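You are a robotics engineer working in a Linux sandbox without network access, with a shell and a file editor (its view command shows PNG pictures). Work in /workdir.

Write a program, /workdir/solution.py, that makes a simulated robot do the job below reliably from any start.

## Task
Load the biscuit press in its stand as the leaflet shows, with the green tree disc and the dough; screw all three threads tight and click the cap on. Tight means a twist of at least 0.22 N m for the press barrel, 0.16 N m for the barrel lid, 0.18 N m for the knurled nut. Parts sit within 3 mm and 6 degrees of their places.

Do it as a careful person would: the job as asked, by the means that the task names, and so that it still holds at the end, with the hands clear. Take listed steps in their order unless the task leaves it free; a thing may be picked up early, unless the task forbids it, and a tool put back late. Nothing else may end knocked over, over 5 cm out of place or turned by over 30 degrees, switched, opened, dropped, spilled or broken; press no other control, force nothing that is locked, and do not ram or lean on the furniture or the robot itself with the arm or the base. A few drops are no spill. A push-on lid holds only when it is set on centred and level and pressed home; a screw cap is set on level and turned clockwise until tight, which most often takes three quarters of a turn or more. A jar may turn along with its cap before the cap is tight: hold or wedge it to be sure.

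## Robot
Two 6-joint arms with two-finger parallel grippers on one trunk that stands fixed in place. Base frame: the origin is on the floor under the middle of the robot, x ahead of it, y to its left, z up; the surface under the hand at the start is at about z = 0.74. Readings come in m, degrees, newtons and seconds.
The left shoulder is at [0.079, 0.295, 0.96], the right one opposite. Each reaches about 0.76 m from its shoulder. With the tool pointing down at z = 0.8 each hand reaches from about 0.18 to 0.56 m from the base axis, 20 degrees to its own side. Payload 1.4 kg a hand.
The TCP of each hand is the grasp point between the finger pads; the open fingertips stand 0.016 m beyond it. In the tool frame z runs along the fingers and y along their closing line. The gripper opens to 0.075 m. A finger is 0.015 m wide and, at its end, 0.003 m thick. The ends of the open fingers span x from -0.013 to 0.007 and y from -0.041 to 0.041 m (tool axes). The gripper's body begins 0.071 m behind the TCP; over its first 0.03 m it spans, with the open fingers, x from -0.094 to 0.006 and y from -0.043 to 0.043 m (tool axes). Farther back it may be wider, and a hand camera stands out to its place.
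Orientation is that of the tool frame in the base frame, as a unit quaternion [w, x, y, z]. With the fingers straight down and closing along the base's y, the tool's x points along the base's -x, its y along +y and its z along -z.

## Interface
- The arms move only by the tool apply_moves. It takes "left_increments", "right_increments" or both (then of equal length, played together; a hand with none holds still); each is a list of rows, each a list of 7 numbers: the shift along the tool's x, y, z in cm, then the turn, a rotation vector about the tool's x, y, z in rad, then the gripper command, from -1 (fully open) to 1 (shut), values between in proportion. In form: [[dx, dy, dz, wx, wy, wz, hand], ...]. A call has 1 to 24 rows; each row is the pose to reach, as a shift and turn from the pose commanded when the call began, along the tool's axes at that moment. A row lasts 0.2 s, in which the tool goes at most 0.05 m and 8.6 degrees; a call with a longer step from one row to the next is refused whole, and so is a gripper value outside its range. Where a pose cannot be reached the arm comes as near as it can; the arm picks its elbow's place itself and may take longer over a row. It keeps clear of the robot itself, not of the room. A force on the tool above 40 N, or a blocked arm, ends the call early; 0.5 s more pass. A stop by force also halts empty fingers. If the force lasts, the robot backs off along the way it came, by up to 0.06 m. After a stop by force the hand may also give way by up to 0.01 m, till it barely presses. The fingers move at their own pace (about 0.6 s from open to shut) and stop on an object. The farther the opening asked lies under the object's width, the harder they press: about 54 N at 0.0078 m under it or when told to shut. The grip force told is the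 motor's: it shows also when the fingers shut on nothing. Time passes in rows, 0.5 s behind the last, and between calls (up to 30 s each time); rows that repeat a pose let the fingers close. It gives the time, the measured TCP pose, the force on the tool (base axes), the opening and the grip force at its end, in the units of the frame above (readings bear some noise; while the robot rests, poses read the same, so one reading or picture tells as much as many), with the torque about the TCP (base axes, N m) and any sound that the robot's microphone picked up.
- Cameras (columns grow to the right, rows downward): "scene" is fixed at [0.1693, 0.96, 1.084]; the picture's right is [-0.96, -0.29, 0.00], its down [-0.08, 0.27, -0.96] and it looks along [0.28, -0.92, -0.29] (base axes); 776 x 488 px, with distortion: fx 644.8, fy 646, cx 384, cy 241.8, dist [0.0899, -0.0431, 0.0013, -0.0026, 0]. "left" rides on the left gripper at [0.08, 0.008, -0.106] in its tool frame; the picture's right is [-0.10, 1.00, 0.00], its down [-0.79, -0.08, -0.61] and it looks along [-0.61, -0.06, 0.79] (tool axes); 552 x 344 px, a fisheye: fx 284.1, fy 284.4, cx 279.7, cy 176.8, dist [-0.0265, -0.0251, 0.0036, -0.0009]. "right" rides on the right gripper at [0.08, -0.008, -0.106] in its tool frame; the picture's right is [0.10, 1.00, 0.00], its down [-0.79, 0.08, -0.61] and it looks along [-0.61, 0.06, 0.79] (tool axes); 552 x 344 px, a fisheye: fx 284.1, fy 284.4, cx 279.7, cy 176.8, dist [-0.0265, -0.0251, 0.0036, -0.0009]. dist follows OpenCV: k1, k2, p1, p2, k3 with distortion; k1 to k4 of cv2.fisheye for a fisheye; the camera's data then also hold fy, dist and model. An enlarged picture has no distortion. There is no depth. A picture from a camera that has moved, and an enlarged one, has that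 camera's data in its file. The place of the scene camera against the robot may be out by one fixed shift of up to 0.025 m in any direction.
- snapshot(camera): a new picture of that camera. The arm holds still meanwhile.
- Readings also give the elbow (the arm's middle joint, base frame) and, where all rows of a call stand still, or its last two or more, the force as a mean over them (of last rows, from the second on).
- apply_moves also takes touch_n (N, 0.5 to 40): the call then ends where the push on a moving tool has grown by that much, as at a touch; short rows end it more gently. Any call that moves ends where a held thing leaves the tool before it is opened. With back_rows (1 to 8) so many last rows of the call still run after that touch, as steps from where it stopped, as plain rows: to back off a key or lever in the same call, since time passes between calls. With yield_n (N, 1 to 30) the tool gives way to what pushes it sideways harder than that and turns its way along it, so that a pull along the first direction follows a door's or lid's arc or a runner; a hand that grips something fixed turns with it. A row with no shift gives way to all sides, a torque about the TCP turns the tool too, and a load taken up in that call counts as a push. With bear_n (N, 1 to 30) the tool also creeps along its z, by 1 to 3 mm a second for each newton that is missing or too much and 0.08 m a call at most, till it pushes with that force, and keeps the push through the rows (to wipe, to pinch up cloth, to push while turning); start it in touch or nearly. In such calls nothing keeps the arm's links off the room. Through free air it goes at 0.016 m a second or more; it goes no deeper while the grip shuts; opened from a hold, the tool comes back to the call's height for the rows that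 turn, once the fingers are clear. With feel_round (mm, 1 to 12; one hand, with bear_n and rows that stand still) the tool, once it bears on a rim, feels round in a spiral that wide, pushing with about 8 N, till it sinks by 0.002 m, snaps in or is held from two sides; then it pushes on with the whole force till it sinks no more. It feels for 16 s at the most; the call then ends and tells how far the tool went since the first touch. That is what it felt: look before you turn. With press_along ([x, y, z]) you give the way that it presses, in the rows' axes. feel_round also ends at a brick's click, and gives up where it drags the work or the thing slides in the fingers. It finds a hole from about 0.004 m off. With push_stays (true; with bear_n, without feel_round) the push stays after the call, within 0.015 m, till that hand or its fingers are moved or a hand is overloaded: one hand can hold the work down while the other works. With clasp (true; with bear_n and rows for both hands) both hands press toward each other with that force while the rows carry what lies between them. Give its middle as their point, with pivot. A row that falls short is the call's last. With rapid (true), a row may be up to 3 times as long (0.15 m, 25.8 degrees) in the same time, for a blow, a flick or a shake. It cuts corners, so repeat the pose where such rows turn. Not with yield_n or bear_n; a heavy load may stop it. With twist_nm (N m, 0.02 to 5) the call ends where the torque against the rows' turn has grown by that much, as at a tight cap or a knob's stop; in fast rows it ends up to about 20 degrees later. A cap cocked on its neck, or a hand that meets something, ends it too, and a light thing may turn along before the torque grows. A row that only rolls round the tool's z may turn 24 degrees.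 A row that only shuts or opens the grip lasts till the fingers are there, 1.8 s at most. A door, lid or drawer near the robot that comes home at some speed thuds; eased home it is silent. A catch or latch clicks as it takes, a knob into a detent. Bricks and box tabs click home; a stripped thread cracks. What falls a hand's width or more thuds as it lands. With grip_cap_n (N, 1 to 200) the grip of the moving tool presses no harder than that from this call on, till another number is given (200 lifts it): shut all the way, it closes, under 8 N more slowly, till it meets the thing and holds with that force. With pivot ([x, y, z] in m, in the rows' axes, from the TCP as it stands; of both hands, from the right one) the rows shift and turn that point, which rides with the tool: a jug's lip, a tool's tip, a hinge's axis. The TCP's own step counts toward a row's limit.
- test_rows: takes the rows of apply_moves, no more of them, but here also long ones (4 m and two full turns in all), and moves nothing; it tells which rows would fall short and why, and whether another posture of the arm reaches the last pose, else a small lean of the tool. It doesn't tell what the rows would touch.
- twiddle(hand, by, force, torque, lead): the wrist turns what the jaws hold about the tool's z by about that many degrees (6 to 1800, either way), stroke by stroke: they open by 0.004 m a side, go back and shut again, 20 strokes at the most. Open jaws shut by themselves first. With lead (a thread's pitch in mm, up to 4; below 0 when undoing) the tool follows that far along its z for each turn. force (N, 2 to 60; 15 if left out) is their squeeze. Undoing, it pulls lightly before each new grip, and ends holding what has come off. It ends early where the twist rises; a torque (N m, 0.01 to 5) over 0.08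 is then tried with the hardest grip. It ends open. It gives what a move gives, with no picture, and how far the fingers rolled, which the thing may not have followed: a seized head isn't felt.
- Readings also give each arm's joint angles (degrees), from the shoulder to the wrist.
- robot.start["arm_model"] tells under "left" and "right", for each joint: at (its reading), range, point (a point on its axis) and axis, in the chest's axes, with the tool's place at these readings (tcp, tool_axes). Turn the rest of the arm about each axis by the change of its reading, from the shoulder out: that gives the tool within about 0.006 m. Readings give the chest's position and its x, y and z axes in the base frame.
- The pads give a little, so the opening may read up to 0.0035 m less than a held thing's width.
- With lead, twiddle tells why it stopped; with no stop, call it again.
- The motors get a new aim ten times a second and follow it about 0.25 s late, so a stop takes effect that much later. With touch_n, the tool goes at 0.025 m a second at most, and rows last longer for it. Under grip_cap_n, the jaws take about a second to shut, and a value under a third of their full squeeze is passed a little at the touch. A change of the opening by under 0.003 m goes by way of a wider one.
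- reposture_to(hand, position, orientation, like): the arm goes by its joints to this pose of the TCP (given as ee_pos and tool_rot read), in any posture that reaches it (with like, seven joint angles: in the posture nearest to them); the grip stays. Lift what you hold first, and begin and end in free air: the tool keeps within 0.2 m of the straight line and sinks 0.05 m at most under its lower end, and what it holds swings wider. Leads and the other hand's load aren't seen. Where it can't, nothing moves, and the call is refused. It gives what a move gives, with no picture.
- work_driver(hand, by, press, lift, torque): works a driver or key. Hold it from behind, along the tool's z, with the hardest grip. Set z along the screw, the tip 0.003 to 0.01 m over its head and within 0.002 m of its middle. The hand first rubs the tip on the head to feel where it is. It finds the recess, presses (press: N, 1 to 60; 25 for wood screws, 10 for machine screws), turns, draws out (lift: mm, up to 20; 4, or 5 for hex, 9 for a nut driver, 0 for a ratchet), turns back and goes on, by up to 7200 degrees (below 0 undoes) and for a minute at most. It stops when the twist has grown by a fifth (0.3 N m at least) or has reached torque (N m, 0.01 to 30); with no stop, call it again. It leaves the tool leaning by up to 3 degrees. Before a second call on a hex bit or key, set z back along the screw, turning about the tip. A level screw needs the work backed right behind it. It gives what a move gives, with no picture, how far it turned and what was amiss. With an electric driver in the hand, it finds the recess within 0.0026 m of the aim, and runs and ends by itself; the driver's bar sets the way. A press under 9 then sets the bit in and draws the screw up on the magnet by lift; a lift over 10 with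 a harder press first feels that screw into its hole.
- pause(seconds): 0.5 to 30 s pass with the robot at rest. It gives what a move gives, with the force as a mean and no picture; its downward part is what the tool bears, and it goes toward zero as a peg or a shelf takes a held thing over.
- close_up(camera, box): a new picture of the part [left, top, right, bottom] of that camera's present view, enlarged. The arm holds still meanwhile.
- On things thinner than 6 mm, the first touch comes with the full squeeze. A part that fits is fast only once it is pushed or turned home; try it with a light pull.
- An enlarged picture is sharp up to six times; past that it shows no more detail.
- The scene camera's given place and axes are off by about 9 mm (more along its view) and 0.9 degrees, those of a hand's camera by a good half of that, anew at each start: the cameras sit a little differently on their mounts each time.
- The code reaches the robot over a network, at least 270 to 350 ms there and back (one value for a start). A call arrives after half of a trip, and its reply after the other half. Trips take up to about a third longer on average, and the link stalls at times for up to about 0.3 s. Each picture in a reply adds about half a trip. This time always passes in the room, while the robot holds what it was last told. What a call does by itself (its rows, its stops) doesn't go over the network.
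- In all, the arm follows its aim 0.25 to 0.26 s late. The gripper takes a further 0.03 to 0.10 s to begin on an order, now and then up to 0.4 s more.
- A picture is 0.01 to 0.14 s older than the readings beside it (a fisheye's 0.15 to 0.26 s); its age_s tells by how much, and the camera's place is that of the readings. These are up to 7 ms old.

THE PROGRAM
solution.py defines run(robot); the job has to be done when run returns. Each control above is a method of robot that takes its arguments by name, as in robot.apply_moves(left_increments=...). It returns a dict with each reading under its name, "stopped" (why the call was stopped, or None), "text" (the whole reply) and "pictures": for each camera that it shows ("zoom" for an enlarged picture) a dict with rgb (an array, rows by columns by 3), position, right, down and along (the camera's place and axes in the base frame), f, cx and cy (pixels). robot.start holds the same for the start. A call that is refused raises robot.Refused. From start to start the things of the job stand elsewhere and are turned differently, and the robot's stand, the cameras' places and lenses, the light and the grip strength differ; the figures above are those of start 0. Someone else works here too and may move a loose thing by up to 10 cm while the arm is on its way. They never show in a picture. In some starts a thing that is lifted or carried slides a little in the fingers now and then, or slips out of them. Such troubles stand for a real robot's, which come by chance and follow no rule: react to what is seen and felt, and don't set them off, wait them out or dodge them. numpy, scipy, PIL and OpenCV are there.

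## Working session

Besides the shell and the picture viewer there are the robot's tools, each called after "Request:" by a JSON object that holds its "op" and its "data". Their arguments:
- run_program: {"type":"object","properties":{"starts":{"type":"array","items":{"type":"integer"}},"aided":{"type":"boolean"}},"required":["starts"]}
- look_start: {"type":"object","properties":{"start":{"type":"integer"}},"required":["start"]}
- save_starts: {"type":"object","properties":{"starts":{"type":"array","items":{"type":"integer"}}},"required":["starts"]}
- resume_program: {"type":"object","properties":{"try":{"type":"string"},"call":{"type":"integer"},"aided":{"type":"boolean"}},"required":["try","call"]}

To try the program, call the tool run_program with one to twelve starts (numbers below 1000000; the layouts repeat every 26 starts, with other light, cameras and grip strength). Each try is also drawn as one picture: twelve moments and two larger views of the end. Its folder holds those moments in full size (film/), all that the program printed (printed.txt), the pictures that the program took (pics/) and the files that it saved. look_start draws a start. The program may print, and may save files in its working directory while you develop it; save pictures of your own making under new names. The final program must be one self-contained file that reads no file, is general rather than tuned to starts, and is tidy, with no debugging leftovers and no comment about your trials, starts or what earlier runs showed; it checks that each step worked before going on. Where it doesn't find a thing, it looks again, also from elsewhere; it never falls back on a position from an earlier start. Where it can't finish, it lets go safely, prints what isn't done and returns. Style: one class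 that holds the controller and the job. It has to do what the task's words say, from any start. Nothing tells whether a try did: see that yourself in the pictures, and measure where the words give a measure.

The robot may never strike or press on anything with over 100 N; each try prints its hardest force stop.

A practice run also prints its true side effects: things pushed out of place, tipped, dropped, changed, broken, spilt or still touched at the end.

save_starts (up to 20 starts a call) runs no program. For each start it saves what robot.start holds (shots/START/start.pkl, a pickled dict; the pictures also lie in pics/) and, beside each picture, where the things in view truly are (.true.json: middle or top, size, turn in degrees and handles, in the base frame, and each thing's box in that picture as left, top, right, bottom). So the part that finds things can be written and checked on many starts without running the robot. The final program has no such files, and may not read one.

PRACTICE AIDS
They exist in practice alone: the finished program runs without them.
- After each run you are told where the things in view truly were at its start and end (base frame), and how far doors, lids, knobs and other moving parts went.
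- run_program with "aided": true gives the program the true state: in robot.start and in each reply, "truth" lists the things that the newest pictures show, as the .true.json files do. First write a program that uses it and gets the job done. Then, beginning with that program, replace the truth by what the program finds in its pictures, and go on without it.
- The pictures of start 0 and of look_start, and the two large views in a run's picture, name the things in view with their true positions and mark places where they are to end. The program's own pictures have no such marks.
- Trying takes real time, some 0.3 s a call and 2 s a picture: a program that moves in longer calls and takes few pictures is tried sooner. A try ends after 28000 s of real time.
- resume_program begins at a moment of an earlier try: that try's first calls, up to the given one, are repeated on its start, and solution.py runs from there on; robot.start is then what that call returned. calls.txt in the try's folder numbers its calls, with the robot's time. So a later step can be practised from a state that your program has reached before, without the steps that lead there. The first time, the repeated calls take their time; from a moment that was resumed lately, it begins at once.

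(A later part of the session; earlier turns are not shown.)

```bash
cd /workdir && ls && wc -l src/*.py && cat build.sh
```

```text
__pycache__
arms.pkl
body.pkl
build.sh
c1.py
c10.py
c11.py
c12.py
c13.py
c14.py
c15.py
c16.py
c17.py
c18.py
c19.py
c2.py
c20.py
c21.py
c22.py
c23.py
c24.py
c25.py
c26.py
c27.py
c28.py
c29.py
c3.py
c30.py
c31.py
c32.py
c33.py
c34.py
c35.py
c36.py
c37.py
c38.py
c38b.py
c39.py
c4.py
c40.py
c41.py
c42.py
c43.py
c44.py
c45.py
c46.py
c47.py
c48.py
c49.py
c5.py
c50.py
c51.py
c52.py
c53.py
c54.py
c55.py
c56.py
c57.py
c58.py
c59.py
c6.py
c6b.py
c7.py
c8.py
c9.py
cal1.pkl
e1.py
e2.py
e3.py
e4.py
e5.py
e6.py
ed.py
exp.py
flaws.pkl
full.py
kin.py
layouts.pkl
lg
low.py
lq
lx
lz
mont.py
mounts.pkl
off.py
old
pics
runs
shapes.py
shots
shw.py
solution.py
src
start0
v
vis.py
   255 src/a_geometry.py
   125 src/b_shapes.py
   169 src/c_edges.py
   138 src/d_colours.py
   111 src/dev.py
   202 src/e_state.py
   101 src/f_seeing.py
   152 src/g_finding.py
   146 src/h_moving.py
   237 src/i_handling.py
   339 src/j_job.py
  1975 total
#!/bin/sh
# build.sh        -> dev build (src/[a-z]_*.py + src/dev.py + exp.py);  build.sh final -> final program
cd /workdir
if [ "$1" = final ]; then cat src/[a-z]_*.py > solution.py; else cat src/[a-z]_*.py src/dev.py ${1:-exp.py} > solution.py; fi
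python3 -m py_compile solution.py
```

```bash
cd /workdir && cat src/a_geometry.py src/b_shapes.py src/e_state.py
```

```text
"""Loads the biscuit press: ring, tree disc, barrel, dough, plunger, lid, finger bar, nut and cap.

Every part has a small mesh whose edges are fitted to close-ups from the hand cameras. One Kalman
filter turns these fits into the places of the parts and the errors of both arms. One hand works
while the other watches from the side. Lengths are in metres unless said otherwise, angles in
radians, and poses are 4 x 4 matrices (or stacks of them).
"""
from copy import deepcopy
from itertools import cycle, product
from types import SimpleNamespace as Record

import cv2
import numpy as np
from numpy.linalg import inv, norm
from scipy.spatial.transform import Rotation

MM, DEG = 1e-3, np.pi / 180
X, Y, Z = range(3)
HANDS = ("left", "right")
OTHER = {"left": "right", "right": "left"}
SIDE = {"left": -1, "right": 1}
TABLE = 0.74


# ------------------------------------------------------------------------------------------ poses

def shift(x, y, z):
    offset = np.stack(np.broadcast_arrays(x, y, z), -1)
    pose = np.tile(np.eye(4), offset.shape[:-1] + (1, 1))
    pose[..., :3, 3] = offset
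    return pose


def rise(z):
    return shift(0, 0, z)


def turn(axis, angle):
    pose = np.tile(np.eye(4), np.shape(angle) + (1, 1))
    i, j = (axis + 1) % 3, (axis + 2) % 3
    pose[..., i, i] = pose[..., j, j] = np.cos(angle)
    pose[..., j, i], pose[..., i, j] = np.sin(angle), -np.sin(angle)
    return pose


def as_pose(step):
    """The pose that a screw motion leads to, given as a shift and a rotation vector."""
    way, spin = np.array(step, float).reshape(2, 3)
    pose = shift(*way + np.cross(spin, way / 2 + np.cross(spin, way) / 6))
    pose[:3, :3] = cv2.Rodrigues(spin)[0]
    return pose


def as_step(pose):
    """The screw motion that leads to a pose."""
    place, spin = pose[..., :3, 3], Rotation.from_matrix(pose[..., :3, :3]).as_rotvec()
    return np.concatenate([place - np.cross(spin, place / 2 - np.cross(spin, place) / 12), spin], -1)


def straight(start, end, pace, turn_pace):
    """Poses that lead from one pose to another in even steps of at most these sizes."""
    step = as_step(inv(start) @ end)
    count = int(max(norm(step[:3]) / pace, norm(step[3:]) / turn_pace)) + 1
    return [start @ as_pose(step * k / count) for k in range(1, count)] + [end]


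def apply(pose, points):
    return np.asarray(points) @ pose[:3, :3].T + pose[:3, 3]


def adjoint(pose):
    """Maps a small step in a pose's own axes to the same motion about the origin."""
    out = np.kron(np.eye(2), pose[:3, :3])
    out[:3, 3:] = np.cross(pose[:3, 3], pose[:3, :3].T).T
    return out


def wrap(angle, period=2 * np.pi):
    return (angle + period / 2) % period - period / 2


def heading(vector):
    return np.arctan2(vector[..., Y], vector[..., X])


def lean(pose):
    return np.arccos(np.clip(pose[..., Z, Z], -1, 1))


def steps(start, end, pace):
    return np.linspace(start, end, int(abs(end - start) / pace) + 2)[1:]


def eased(path):
    """A row of points, without its first, in steps that begin and end gently."""
    count = len(path) + 1
    marks = np.cumsum(np.minimum(np.minimum(np.arange(1, count + 1) / 2, np.arange(count, 0, -1) / 4), 1))
    return np.array([np.interp(marks, np.linspace(0, marks[-1], len(path)), column) for column in path.T]).T


def grid(*axes):
    return [values.ravel() for values in np.meshgrid(*axes, indexing="ij")]


# ------------------------------------------------------------------------------------------- arms

JOINT_AXES = (Z, Y, Y, Y, X, Z)
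JOINT_ZEROS = np.array([0, 0, 0, 0, 90, 0]) * DEG
JOINT_LIMITS = np.array([[-100, -85, 20, -88, 8, -118], [125, 118, 172, 88, 172, 118]]) * DEG
LINKS = np.array([[20, 0, 0], [0, 0, 264], [-60, 0, 245], [0, 0, 74.1], [0, 0, 0], [44, 0, 166.2]]) * MM
STRETCHED = 38 * DEG  # with its elbow straighter than this the arm sways and holds its height poorly
PARKED = np.array([-15, -30, 115, 55, 90, 0]) * DEG
ARM_WEIGHTS = [(2, rise(0), 11.8), (3, rise(0), 7.8), (4, rise(0), 4.9), (6, shift(-0.044, 0, -0.1), 9.8)]
FULL_OPENING = 0.075
PAD = shift(0.5 * MM, 0, 9 * MM)
# Sections of a finger in mm: z, back edge, inner face and outer face. Its front is flat.
FINGER = np.array([[-62, -94, 3.9, 24.6], [-50.4, -64.5, 3.2, 23.7], [-11.7, -29.8, 0.83, 7.54],
                   [1.7, -17.7, 0, 5.13], [15.5, -5.25, 0, 2.64]])
FINGER_FRONT = 6.1


def shoulder(hand):
    return np.array([0.06, -0.3 * SIDE[hand], 0.96])


def joint_signs(hand):
    return np.array([SIDE[hand], 1, 1, 1, SIDE[hand], SIDE[hand]])


def frames(hand, joints, flaws=None):
    """The frames of the six joints and of the tool; flaws are small errors ahead of each joint."""
    angles = (joints - JOINT_ZEROS) * joint_signs(hand)
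    chain = [shift(*shoulder(hand))]
    for i, axis in enumerate(JOINT_AXES):
        if flaws is not None:
            chain[i] = chain[i] @ flaws[i]
        chain.append(chain[i] @ turn(axis, angles[..., i]) @ shift(*LINKS[i]))
    return chain


def solve_joints(hand, tool):
    """Inverse kinematics. A pose out of reach gives a stretched elbow, which is past its limit."""
    wrist = (tool @ np.append(-LINKS[5], 1))[..., :3] - shoulder(hand)
    swing = heading(wrist)
    local = turn(Z, -swing) @ tool
    pitch = np.arctan2(local[..., X, Z], local[..., Z, Z])
    out = norm(wrist[..., :2], axis=-1) - LINKS[0, X] - LINKS[3, Z] * np.sin(pitch)
    up = wrist[..., Z] - LINKS[3, Z] * np.cos(pitch)
    upper, fore = norm(LINKS[1:3], axis=1)
    bend = np.arccos(np.clip((out ** 2 + up ** 2 - upper ** 2 - fore ** 2) / (2 * upper * fore), -1, 1))
    lift = np.arctan2(out, up) - np.arctan2(fore * np.sin(bend), upper + fore * np.cos(bend))
    elbow = bend - np.arctan2(LINKS[2, X], LINKS[2, Z])
    angles = [swing, lift, elbow, wrap(pitch - lift - elbow), -np.arcsin(np.clip(local[..., Y, Z], -1, 1)),
              np.arctan2(local[..., Y, X], local[..., Y, Y])]
    return np.stack(angles, -1) * joint_signs(hand) + JOINT_ZEROS


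def joint_room(joints):
    """How far the nearest joint is from its limit."""
    return np.minimum(joints - JOINT_LIMITS[0], JOINT_LIMITS[1] - joints).min(-1)


def joint_loads(hand, joints, weights):
    """The torque on each joint from weights, each given as (frame, place in that frame, newtons)."""
    chain, loads = frames(hand, joints), np.zeros(np.shape(joints))
    for (i, axis), (link, place, weight) in product(enumerate(JOINT_AXES), weights):
        if link > i:
            moment = np.cross((chain[link] @ place - chain[i])[..., :3, 3], [0, 0, -weight])
            loads[..., i] += (moment * chain[i][..., :3, axis]).sum(-1)
    return loads * joint_signs(hand)


def grip_pose(azimuth, pitch, height):
    """The tool in a part's frame: pads on the part's axis, fingers pitched from upright, tips this high."""
    height = height + 5.6 * MM * np.abs(np.sin(pitch)) + 6.5 * MM * np.cos(pitch)
    return rise(height) @ turn(Z, azimuth) @ turn(Y, np.pi - pitch) @ inv(PAD)


def touch_poses(pitches, rolls):
    """Poses of the tool, at these pitches and rolls in degrees, that have its shut fingertips at the origin."""
    azimuth, pitch, roll = np.radians(grid(range(0, 360, 10), pitches, rolls))
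    return turn(Z, azimuth) @ turn(Y, np.pi - pitch) @ turn(Z, roll) @ rise(-FINGER[-1, 0] * MM)


def backed_off(tool, share=1):
    """The pose from which a grip is approached, and to which the hand withdraws."""
    return rise(0.035 * share) @ tool @ rise(-0.035 * share)


def hand_balls(opening):
    """Balls (x, y, z, radius) that cover the gripper and its camera, in the tool's frame."""
    balls = []
    for z in (14, 8, 0, -10, -22, -35, -48, -60):
        back, inner, outer = (np.interp(z, FINGER[:, 0], FINGER[:, k]) for k in (1, 2, 3))
        radius = (outer - inner) / 2
        for x, side in product(np.linspace(back + radius, FINGER_FRONT - radius, 2 if z > 5 else 4), (-1, 1)):
            balls.append([x, side * (opening / MM / 2 + inner + radius), z, radius])
    balls += [[x, y, -72, 8] for x, y in product(range(-86, 0, 14), (-10, 0, 10))]
    balls += [[x, y, -86, 20] for x, y in product((-74, -44, -14), (-32, 0, 32))]
    balls += [[-44, 0, z, 40] for z in (-115, -145, -175)]
    balls += [[15, 0, -119, 14], [50, 0, -119, 16]]
    balls += [[89 - 3 * ahead, y, -118 + 4 * ahead, 14] for ahead, y in product((-1, 1), (-10, 10))]
    return np.array(balls) * MM


def carried(frame, balls):
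    return balls[:, :3] @ np.swapaxes(frame[..., :3, :3], -1, -2) + frame[..., None, :3, 3]


def arm_gaps(chain, tool_balls, solids):
    """The gaps from an arm with these frames to the table, to each solid and to its own upper arm."""
    forearm = np.array([[0, 0, z, 38] for z in range(-200, 1, 40)]) * MM
    wrist = np.array([[-35, 0, -37, 36], [-45, 0, 0, 40]]) * MM
    centres = [carried(chain[3], forearm), carried(chain[4], wrist), carried(chain[6], tool_balls)]
    room = clearance(np.concatenate(centres, -2), np.r_[forearm, wrist, tool_balls][:, 3], solids)
    own = clearance(carried(inv(chain[2]) @ chain[6], tool_balls), tool_balls[:, 3], [(np.eye(4), post(50, -300, 40))])
    return np.concatenate([room, own[..., 1:]], -1)


def arm_solids(chain, opening):
    """Roomy solids round an arm that stands still."""
    return [(chain[2], post(60, -300, 55)), (chain[3], post(55, -290, 50)),
            (chain[4] @ shift(-0.025, 0, 0), block(70, 50, -80, 45, 40)),
            (chain[6] @ shift(-0.044, 0, 0), block(60, 72, -170, -40, 20)),
            (chain[6] @ shift(-0.02, 0, 0), block(32, opening / MM / 2 + 22, -40, 20, 10)),
            (chain[6] @ shift(0.055, 0, 0), block(62, 30, -145, -92, 10))]


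# ----------------------------------------------------------------------------------------- solids

def block(half_x, half_y, bottom, top, corner=1):
    """An upright block with rounded corners, given in mm."""
    return np.array([half_x, half_y, bottom, top, corner]) * MM


def post(radius, bottom, top):
    return block(radius, radius, bottom, top, radius)


def clearance(centres, radii, solids):
    """For each set of balls, its gap to the table and to each of the placed solids."""
    gaps = [(centres[..., Z] - TABLE - radii).min(-1)]
    points = centres.reshape(-1, 3).T.astype(np.float32)
    for pose, solid in solids:
        half_x, half_y, bottom, top, corner = solid.tolist()
        into = inv(pose).astype(np.float32)
        x, y, z = into[:3, :3] @ points + into[:3, 3:]
        x, y = np.abs(x) - half_x + corner, np.abs(y) - half_y + corner
        side = np.sqrt(np.maximum(x, 0) ** 2 + np.maximum(y, 0) ** 2) + np.minimum(np.maximum(x, y), 0) - corner
        up = np.abs(z - (bottom + top) / 2) - (top - bottom) / 2
        away = np.sqrt(np.maximum(side, 0) ** 2 + np.maximum(up, 0) ** 2) + np.minimum(np.maximum(side, up), 0)
        gaps.append((away.reshape(centres.shape[:-1]) - radii).min(-1))
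    return np.stack(gaps, -1)


# ----------------------------------------------------------------------- shapes, all given in mm

AROUND = np.arange(48) * 2 * np.pi / 48


def circle(radius, z):
    return np.c_[radius * np.cos(AROUND), radius * np.sin(AROUND), np.full(len(AROUND), z)]


def hexagon(apothem, z):
    return circle(apothem / np.cos(AROUND % (np.pi / 3) - np.pi / 6), z)


def mirrored(quarter, z):
    half = np.r_[quarter, quarter[::-1] * [-1, 1]]
    return np.c_[np.r_[half, -half], np.full(2 * len(half), z)]


def arc(x, y, radius, first, last, count):
    angles = np.linspace(first, last, count)
    return np.c_[x + radius * np.cos(angles), y + radius * np.sin(angles)]


def oblong(half_x, half_y, corner, z):
    return mirrored(arc(half_x - corner, half_y - corner, corner, 0, np.pi / 2, 12), z)


def bar_outline(inset, z):
    end = arc(46, 1.9, 9 - inset, 0, np.pi / 2, 6)
    return mirrored(np.r_[end, arc(0, 0, 18.9 - inset, np.arcsin((10.9 - inset) / (18.9 - inset)), 1.48, 6)], z)


def loft(rings, creases=(), opaque=True):
    """A mesh through the rings. Its edges show as outlines, at sharp corners and at the creases."""
    points = np.array(rings) * MM
    count, size = points.shape[:2]
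    points = points.reshape(-1, 3)
    here = np.arange(count * size).reshape(count, size)
    ahead = np.roll(here, -1, 1)
    normals = np.cross(points[ahead[1:]] - points[here[:-1]], points[here[1:]] - points[ahead[:-1]])
    normals /= norm(normals, axis=2, keepdims=True) + 1e-15
    level = np.abs(normals[..., Z]).min(1) > 0.9999
    normals[level] = np.sign(normals[level].sum(1, keepdims=True)) * [0, 0, 1]
    one = np.r_[normals[:-1], np.roll(normals, 1, 1)].reshape(-1, 3)
    other = np.r_[normals[1:], normals].reshape(-1, 3)
    sharp = (one * other).sum(1) < 0.6
    sharp[:(count - 2) * size] = np.repeat(np.isin(np.arange(1, count - 1), creases), size)
    edges = np.c_[np.r_[here[1:-1], here[:-1]].ravel(), np.r_[ahead[1:-1], here[1:]].ravel()]
    faces = np.c_[np.r_[here[:-1], here[:-1]].ravel(), np.r_[ahead[:-1], ahead[1:]].ravel(),
                  np.r_[ahead[1:], here[1:]].ravel()]
    return Record(edges=points[edges], one=one, other=other, sharp=sharp, faces=points[faces if opaque else faces[:0]],
                  tint=[])


def lathe(profile, creases=(), opaque=True):
    return loft([circle(radius, z) for radius, z in profile], creases, opaque)


def puck(radius, height, bevel):
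    return lathe([(0, 0), (radius - bevel, 0), (radius, bevel), (radius, height - bevel), (radius - bevel, height),
                  (0, height)])


def tapered_box(sections):
    """A mesh through rectangles, each given as (x0, x1, y0, y1, z)."""
    rings = [np.array([[x1, y0, z], [x1, y1, z], [x0, y1, z], [x0, y0, z]]) for x0, x1, y0, y1, z in sections]
    return loft([np.tile(rings[0].mean(0), (4, 1)), *rings, np.tile(rings[-1].mean(0), (4, 1))])


def joined(*meshes):
    return Record(**{key: np.concatenate([vars(mesh)[key] for mesh in meshes]) for key in vars(meshes[0])})


def tinted(mesh, tint, credit):
    """A mesh whose faces have a colour: these weighted sums of its red, green and blue are positive. Where
    the colour shows, a fit's score is multiplied by the credit."""
    return Record(**{**vars(mesh), "tint": tint, "credit": credit})


def fingers_mesh(opening):
    half = opening / MM / 2
    return joined(*(tapered_box([(back, FINGER_FRONT, *sorted([side * (half + inner), side * (half + outer)]), z)
                                 for z, back, inner, outer in FINGER]) for side in (-1, 1)))


PALM = tapered_box([(-94, 6, -43, 43, -100), (-94, 6, -70, 70, -58)])
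DISC = puck(22.5, 5, 0.6)
BAND = lathe([(22.1, 70.4), (22.85, 70.4), (22.85, 77.1), (22.1, 77.1)], creases=(1, 2))
TUBE = lathe([(20, 0), (22.4, 0), (22.1, 90), (20.9, 90), (20.9, 80)], creases=(2, 3), opaque=False)
MESHES = {
    "stand": loft([circle(0, 0), oblong(64.7, 64.7, 4.9, 0), oblong(68, 68, 8.2, 3.3), oblong(68, 68, 8.2, 22.1),
                   oblong(67.4, 67.4, 7.6, 23.4), oblong(66.1, 66.1, 6.3, 24), circle(45, 24), hexagon(30.05, 24),
                   hexagon(28.67, 22.2), hexagon(28.67, 14), circle(0, 14)], creases=(7, 8, 9)),
    "ring": loft([circle(19, 3.6), circle(19, 0), hexagon(27.5, 0), hexagon(27.85, 1), hexagon(27.85, 18),
                  circle(24.7, 18), circle(23.4, 16.9), circle(23.4, 3.6), circle(19, 3.6), circle(19, 0)],
                 creases=(4, 5, 6, 8)),
    "disc": tinted(DISC, [(-1.15, 1, 0), (0, 1, -1)], 1), "heart": DISC, "star": DISC,
    "barrel": tinted(joined(BAND, TUBE), [(1, -1.6, 0)], 1.35),
    "dough": puck(18, 65, 2.7),
    "plunger": lathe([(0, 0), (18.4, 0), (19.4, 1), (19.4, 8), (18.9, 8.5), (4.95, 8.5), (4.95, 133), (3.6, 135),
                      (0, 135)]),
    "lid": lathe([(0, 0), (27.35, 0), (27.35, 12.8), (26.4, 14.7), (8.8, 14.7), (8.8, 34), (7.8, 35), (5.4, 35),
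                  (5.4, 15), (0, 15)], creases=(7,)),
    "bar": loft([circle(9.5, 9), circle(9.5, 0), bar_outline(1, 0), bar_outline(0, 1.5), bar_outline(0, 7.5),
                 bar_outline(1, 9), circle(9.5, 9), circle(9.5, 0)], creases=(6,)),
    "nut": lathe([(9.4, 12), (9.4, 0), (15.3, 0), (16.2, 1), (16.2, 11), (15.3, 12), (9.4, 12), (9.4, 0)],
                 creases=(5, 6)),
    "cap": lathe([(0, 0), (11.9, 0), (11.9, 11.9), (17.8, 11.9), (18.9, 14.2), (18.9, 22), (15, 26), (0, 26)]),
    "coaster": puck(44, 6, 1),
}
SOLIDS = {
    "stand": [block(68, 68, 0, 24, 8)], "ring": [post(29, 0, 18)],
    "disc": [post(22.5, 0, 5)], "heart": [post(22.5, 0, 5)], "star": [post(22.5, 0, 5)],
    "barrel": [post(22.8, 0, 90)], "dough": [post(18, 0, 65)], "plunger": [post(19.4, 0, 9), post(5, 0, 135)],
    "lid": [post(27.4, 0, 15), post(8.8, 0, 35)], "bar": [post(19, 0, 9), block(55, 11, 0, 9, 9)],
    "nut": [post(16.2, 0, 12)], "cap": [post(12, 0, 12), post(19, 12, 26)], "coaster": [post(44, 0, 6)],
    "disc rest": [block(115, 32, 0, 18)], "leaflet": [block(215, 193 - 48 * k, 0, 66 * k + 50) for k in range(4)],
    "left wall": [block(100, 1500, 0, 1000)], "right wall": [block(100, 1500, 0, 1000)],
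}
ROBOT_BODY = [(np.eye(4), block(155, 435, 780, 885)), (np.eye(4), post(80, 0, 1600)),
              *((shift(*shoulder(hand)), post(70, -100, 50)) for hand in HANDS)]
HEIGHT = {name: max(solid[3] for solid in solids) for name, solids in SOLIDS.items()}
RADIUS = {name: norm(mesh.edges - [0, 0, HEIGHT[name] / 2], axis=2).max() for name, mesh in MESHES.items()}


# ---------------------------------------------------------------------------------------- the job

FRICTION = np.array([0.4, 0.15, 0.37, 0.38, 0.25, 0.33]) * DEG
FRICTION_BY_LOAD = np.array([0, 0.05, 0, 0, 0, 0]) * DEG
STIFFNESS = np.array([80, 80, 80, 10, 10, 10])
SAG = np.array([0, 0.04, 0.03, 0.3, 0.23, 0]) * DEG
JOINT_DOUBTS = np.array([0.8, 1, 0.8, 3.5, 2.5, 3.5]) * DEG
PLAY, BACKLASH = 0.06 * DEG, 0.135 * DEG


def doubts(across, along, tilt, spin=0.01):
    """Standard deviations of a pose, given in mm and degrees."""
    return np.array([across * MM, across * MM, along * MM, tilt * DEG, tilt * DEG, spin * DEG])


def part(width, grip, pitches, gates, seat, lead=0, period=10, yaw=0):
    """How a part is held and where it goes, in mm and degrees. The fingertips are so far above the part's
    foot, the other heights are those of that foot above the table. At each gate the part is lined up
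    with a guide just above one height, then lowered to another. It looks the same after each period."""
    return Record(width=width * MM, grip=grip * MM, pitches=np.array(pitches) * DEG, seat=seat * MM, lead=lead * MM,
                  gates=[Record(guide=guide, mouth=mouth * MM, end=end * MM) for guide, mouth, end in gates],
                  period=period * DEG, yaw=yaw * DEG)


PARTS = {
    "ring": part(56, 6.5, (35, 43, 25, 49, 15, 5), [("stand", 24, 18.5)], 14, period=60),
    "disc": part(45, 2.2, (35, 45, 25, 52, 15, 5), [("ring", 32, 29)], 18),
    "barrel": part(45, 42, (50, 58, 42, 66, 34), [("ring", 32, 30.7)], 23.2, lead=3),
    "dough": part(34, 52, (45, 55, 35, 65, 25, 75, 15), [("barrel", 114, 70)], 23),
    "plunger": part(10, 67, (55, 65, 45, 75, 35), [("barrel", 113, 89)], 88),
    "lid": part(17.6, 18.5, (52, 56, 48), [("plunger", 223, 124), ("barrel", 113, 110.8)], 103.3, lead=3),
    "bar": part(37.8, 2.5, (48, 51, 44), [("plunger", 223, 149), ("lid", 139, 121)], 118.3, period=180, yaw=91),
    "nut": part(32, 3.5, (48, 51, 44), [("plunger", 223, 149), ("lid", 139, 133.3)], 127.3, lead=2),
    "cap": part(38, 10.5, (45, 52, 38, 53.5), [("plunger", 223, 212.5)], 211),
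}
STAND_VIEWS = ((0.45, 51, 0, 0), (0.3, 40, 35, -30), (0.28, 65, 0, 30), (0.3, 40, -35, 30), (0.4, 60, 20, 0))
# Widths and fingertip heights (mm) for turning a fallen part; a height below 0 is that of a grip from underneath.
TURNING_GRIPS = {"ring": (56, 6.5, -6.5), "barrel": (45, 42, 72), "plunger": (10, 67, 112), "lid": (54.7, 3, -21),
                 "cap": (38, 10.5, -3.5)}
# Tilts (degrees) at which a part may be let go on its way upright, and the tilts at which it then comes to rest.
HALFWAY = {"ring": (90, 90), "barrel": (90, 90), "dough": (90, 90), "plunger": (96.6, 96.6), "lid": (36, 0),
           "cap": (84, 90)}
DRAG_HEIGHTS = {"ring": 10 * MM, "disc": 6 * MM, "bar": 8 * MM, "nut": 11 * MM}
# A disc that falls off the middle jams aslant in the ring, or stays on top of it.
DISC_MISHAPS = [turn(Z, yaw * DEG) @ shift(aside * MM, 0, height * MM) @ turn(Y, -tilt * DEG)
                for aside, height, tilt in ((3.5, 23.5, 23), (9, 27, 18), (19, 32, 0)) for yaw in range(0, 360, 30)]
SLIDE = np.array([3 * MM, 0.2 * MM, 3 * MM, 0.4 * DEG, 4 * DEG, 0.4 * DEG])


class PressLoader:
    def __init__(self, robot):
        self.robot, self.reply = robot, robot.pause(seconds=1)
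        self.value, self.parent, self.slot = {}, {}, {}
        self.spread = np.zeros((0, 0))
        self.things, self.arms = [], {}
        self.bare = np.zeros(CELLS.shape[:2], bool)
        self.random = np.random.default_rng(0)
        self.snapped, self.missed, self.known = False, [], set()
        for hand in HANDS:
            self.add_arm(hand)

    def add_arm(self, hand):
        """Starts the filter's picture of an arm: its errors are unknown, but they nearly cancel
        where the tool hangs ahead of the shoulder."""
        lens, tool = self.robot.snapshot(camera=hand)["pictures"][hand], self.read_tool(hand)
        ahead = solve_joints(hand, shift(0.35, -0.28 * SIDE[hand], 0.96) @ turn(Y, np.pi))
        mount = inv(tool) @ self.read_camera(lens)
        self.arms[hand] = Record(lens=lens, mount=mount, command=tool, joints=ahead, jaw=-1.0)
        for i, axis in enumerate(JOINT_AXES):
            doubt = doubts(0.7, 0.7, 0.2, 0.2) if i else doubts(30, 6, 0.5)
            doubt[3 + axis] = JOINT_DOUBTS[i]
            self.assume((hand, i), rise(0 if i else 3 * MM), doubt)
        self.assume((hand, "camera"), mount, doubts(4.5, 5.5, 0.4, 0.4), hand)
        self.assume((hand, "sag"), SAG.copy(), SAG / 6 + 0.025 * DEG)
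        self.assume((hand, "play"), np.zeros(6), np.full(6, PLAY))
        slopes = self.relative(None, hand)[1][:3]
        self.learn(slopes, slopes @ self.spread @ slopes.T, np.zeros(3), np.eye(3) / (2.5 * MM) ** 2)
        self.note_joints(hand)

    # ------------------------------------------------------------------------------- readings

    def read_tool(self, hand):
        pose = shift(*self.reply[hand + "_ee_pos"])
        pose[:3, :3] = Rotation.from_quat(np.roll(self.reply[hand + "_tool_rot"], -1)).as_matrix()
        return pose

    @staticmethod
    def read_camera(picture):
        pose = shift(*picture["position"])
        pose[:3, :3] = Rotation.from_matrix(np.c_[picture["right"], picture["down"], picture["along"]]).as_matrix()
        return pose

    def opening(self, hand):
        return self.reply[hand + "_grip_width"]

    def note_joints(self, hand):
        """Takes in a reading of the tool. The arm trails its first motor by that joint's backlash,
        and what is known of the joints' play fades as they move."""
        arm, joints = self.arms[hand], solve_joints(hand, self.read_tool(hand))
        joints[0] += np.clip(arm.joints[0] - joints[0], -BACKLASH, BACKLASH)
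        kept, slot = np.exp(-np.abs(joints - arm.joints).max() / (8 * DEG)), self.slot[hand, "play"]
        self.value[hand, "play"] *= kept
        self.spread[slot] *= kept
        self.spread[:, slot] *= kept
        self.loosen((hand, "play"), np.full(6, PLAY * np.sqrt(1 - kept ** 2)))
        arm.joints = joints

    def take_in(self, reply):
        self.reply = reply
        self.snapped |= "snap" in reply["text"]
        for hand in HANDS:
            self.note_joints(hand)

    # ----------------------------------------------------------------------------- the filter

    def assume(self, name, value, doubt, parent=None):
        """Starts a pose, or a vector of six, anew."""
        if name not in self.slot:
            self.slot[name] = slice(len(self.spread), len(self.spread) + 6)
            self.spread = np.pad(self.spread, (0, 6))
        if name in SOLIDS and name not in self.things:
            self.things.append(name)
        self.value[name], self.parent[name] = value, parent
        self.spread[self.slot[name]] = self.spread[:, self.slot[name]] = 0
        self.loosen(name, doubt)

    def forget(self, name):
        self.value[name], self.parent[name] = self.pose(name), None
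        self.things.remove(name)

    def loosen(self, name, doubt):
        """Adds doubt in the axes of what carries a thing: about the pads, else about its own foot."""
        value, axes = self.value[name], np.eye(6)
        if value.ndim == 2:
            gripped = name in PARTS and self.parent[name] in HANDS
            axes = adjoint(inv(value) @ (PAD if gripped else shift(*value[:3, 3])))
        self.spread[self.slot[name], self.slot[name]] += axes * doubt ** 2 @ axes.T

    def true_frames(self, hand, joints):
        loads = joint_loads(hand, joints, ARM_WEIGHTS)
        give = self.value[hand, "sag"] * loads + self.value[hand, "play"]
        give[..., 4] += BACKLASH * np.tanh(loads[..., 4] / 0.05)
        return frames(hand, joints + give, [self.value[hand, i] for i in range(6)])

    def joints_for(self, hand, tool):
        """The joint readings at which the tool truly has this pose."""
        joints = solve_joints(hand, tool)
        for _ in range(3):
            joints = solve_joints(hand, frames(hand, joints)[6] @ inv(self.true_frames(hand, joints)[6]) @ tool)
        return joints

    def locate(self, name):
        """A pose in the base frame, and how it moves with the filter's state."""
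        slopes = np.zeros((6, len(self.spread)))
        if name is None:
            return np.eye(4), slopes
        if name in HANDS:
            joints = self.arms[name].joints
            chain, screws = self.true_frames(name, joints), slopes[:, self.slot[name, "play"]]
            for i, (axis, sign) in enumerate(zip(JOINT_AXES, joint_signs(name))):
                slopes[:, self.slot[name, i]] = motion = adjoint(chain[i])
                screws[:, i] = sign * motion[:, 3 + axis]
            slopes[:, self.slot[name, "sag"]] = screws * joint_loads(name, joints, ARM_WEIGHTS)
            return chain[6], slopes
        pose, slopes = self.locate(self.parent[name])
        pose = pose @ self.value[name]
        slopes[:, self.slot[name]] = adjoint(pose)
        return pose, slopes

    def pose(self, name):
        return self.locate(name)[0]

    def middle(self, name):
        return apply(self.pose(name), [0, 0, HEIGHT[name] / 2])

    def relative(self, origin, name):
        """A pose in another's frame, and how it steps in its own axes with the filter's state."""
        (base, base_slopes), (pose, slopes) = self.locate(origin), self.locate(name)
        return inv(base) @ pose, adjoint(inv(pose)) @ (slopes - base_slopes)

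    def attach(self, name, parent, doubt):
        """From now on the thing moves with a hand, with the stand or (None) not at all."""
        self.value[name], slopes = self.relative(parent, name)
        self.parent[name] = parent
        self.spread[self.slot[name]] = slopes @ self.spread
        self.spread[:, self.slot[name]] = self.spread @ slopes.T
        self.loosen(name, doubt)

    def learn(self, slopes, spread, step, information):
        """Updates the state from a pose that had this spread and was then refined by this step."""
        gain = np.linalg.solve(spread, slopes @ self.spread).T
        self.spread -= gain @ (spread - inv(inv(spread) + information)) @ gain.T
        for name, slot in self.slot.items():
            if self.value[name].ndim == 1:
                self.value[name] = self.value[name] + gain[slot] @ step
            else:
                change = as_pose(gain[slot] @ step)
                self.value[name], axes = self.value[name] @ change, adjoint(inv(change))
                self.spread[slot] = axes @ self.spread[slot]
                self.spread[:, slot] = self.spread[:, slot] @ axes.T
        self.spread = (self.spread + self.spread.T) / 2
```

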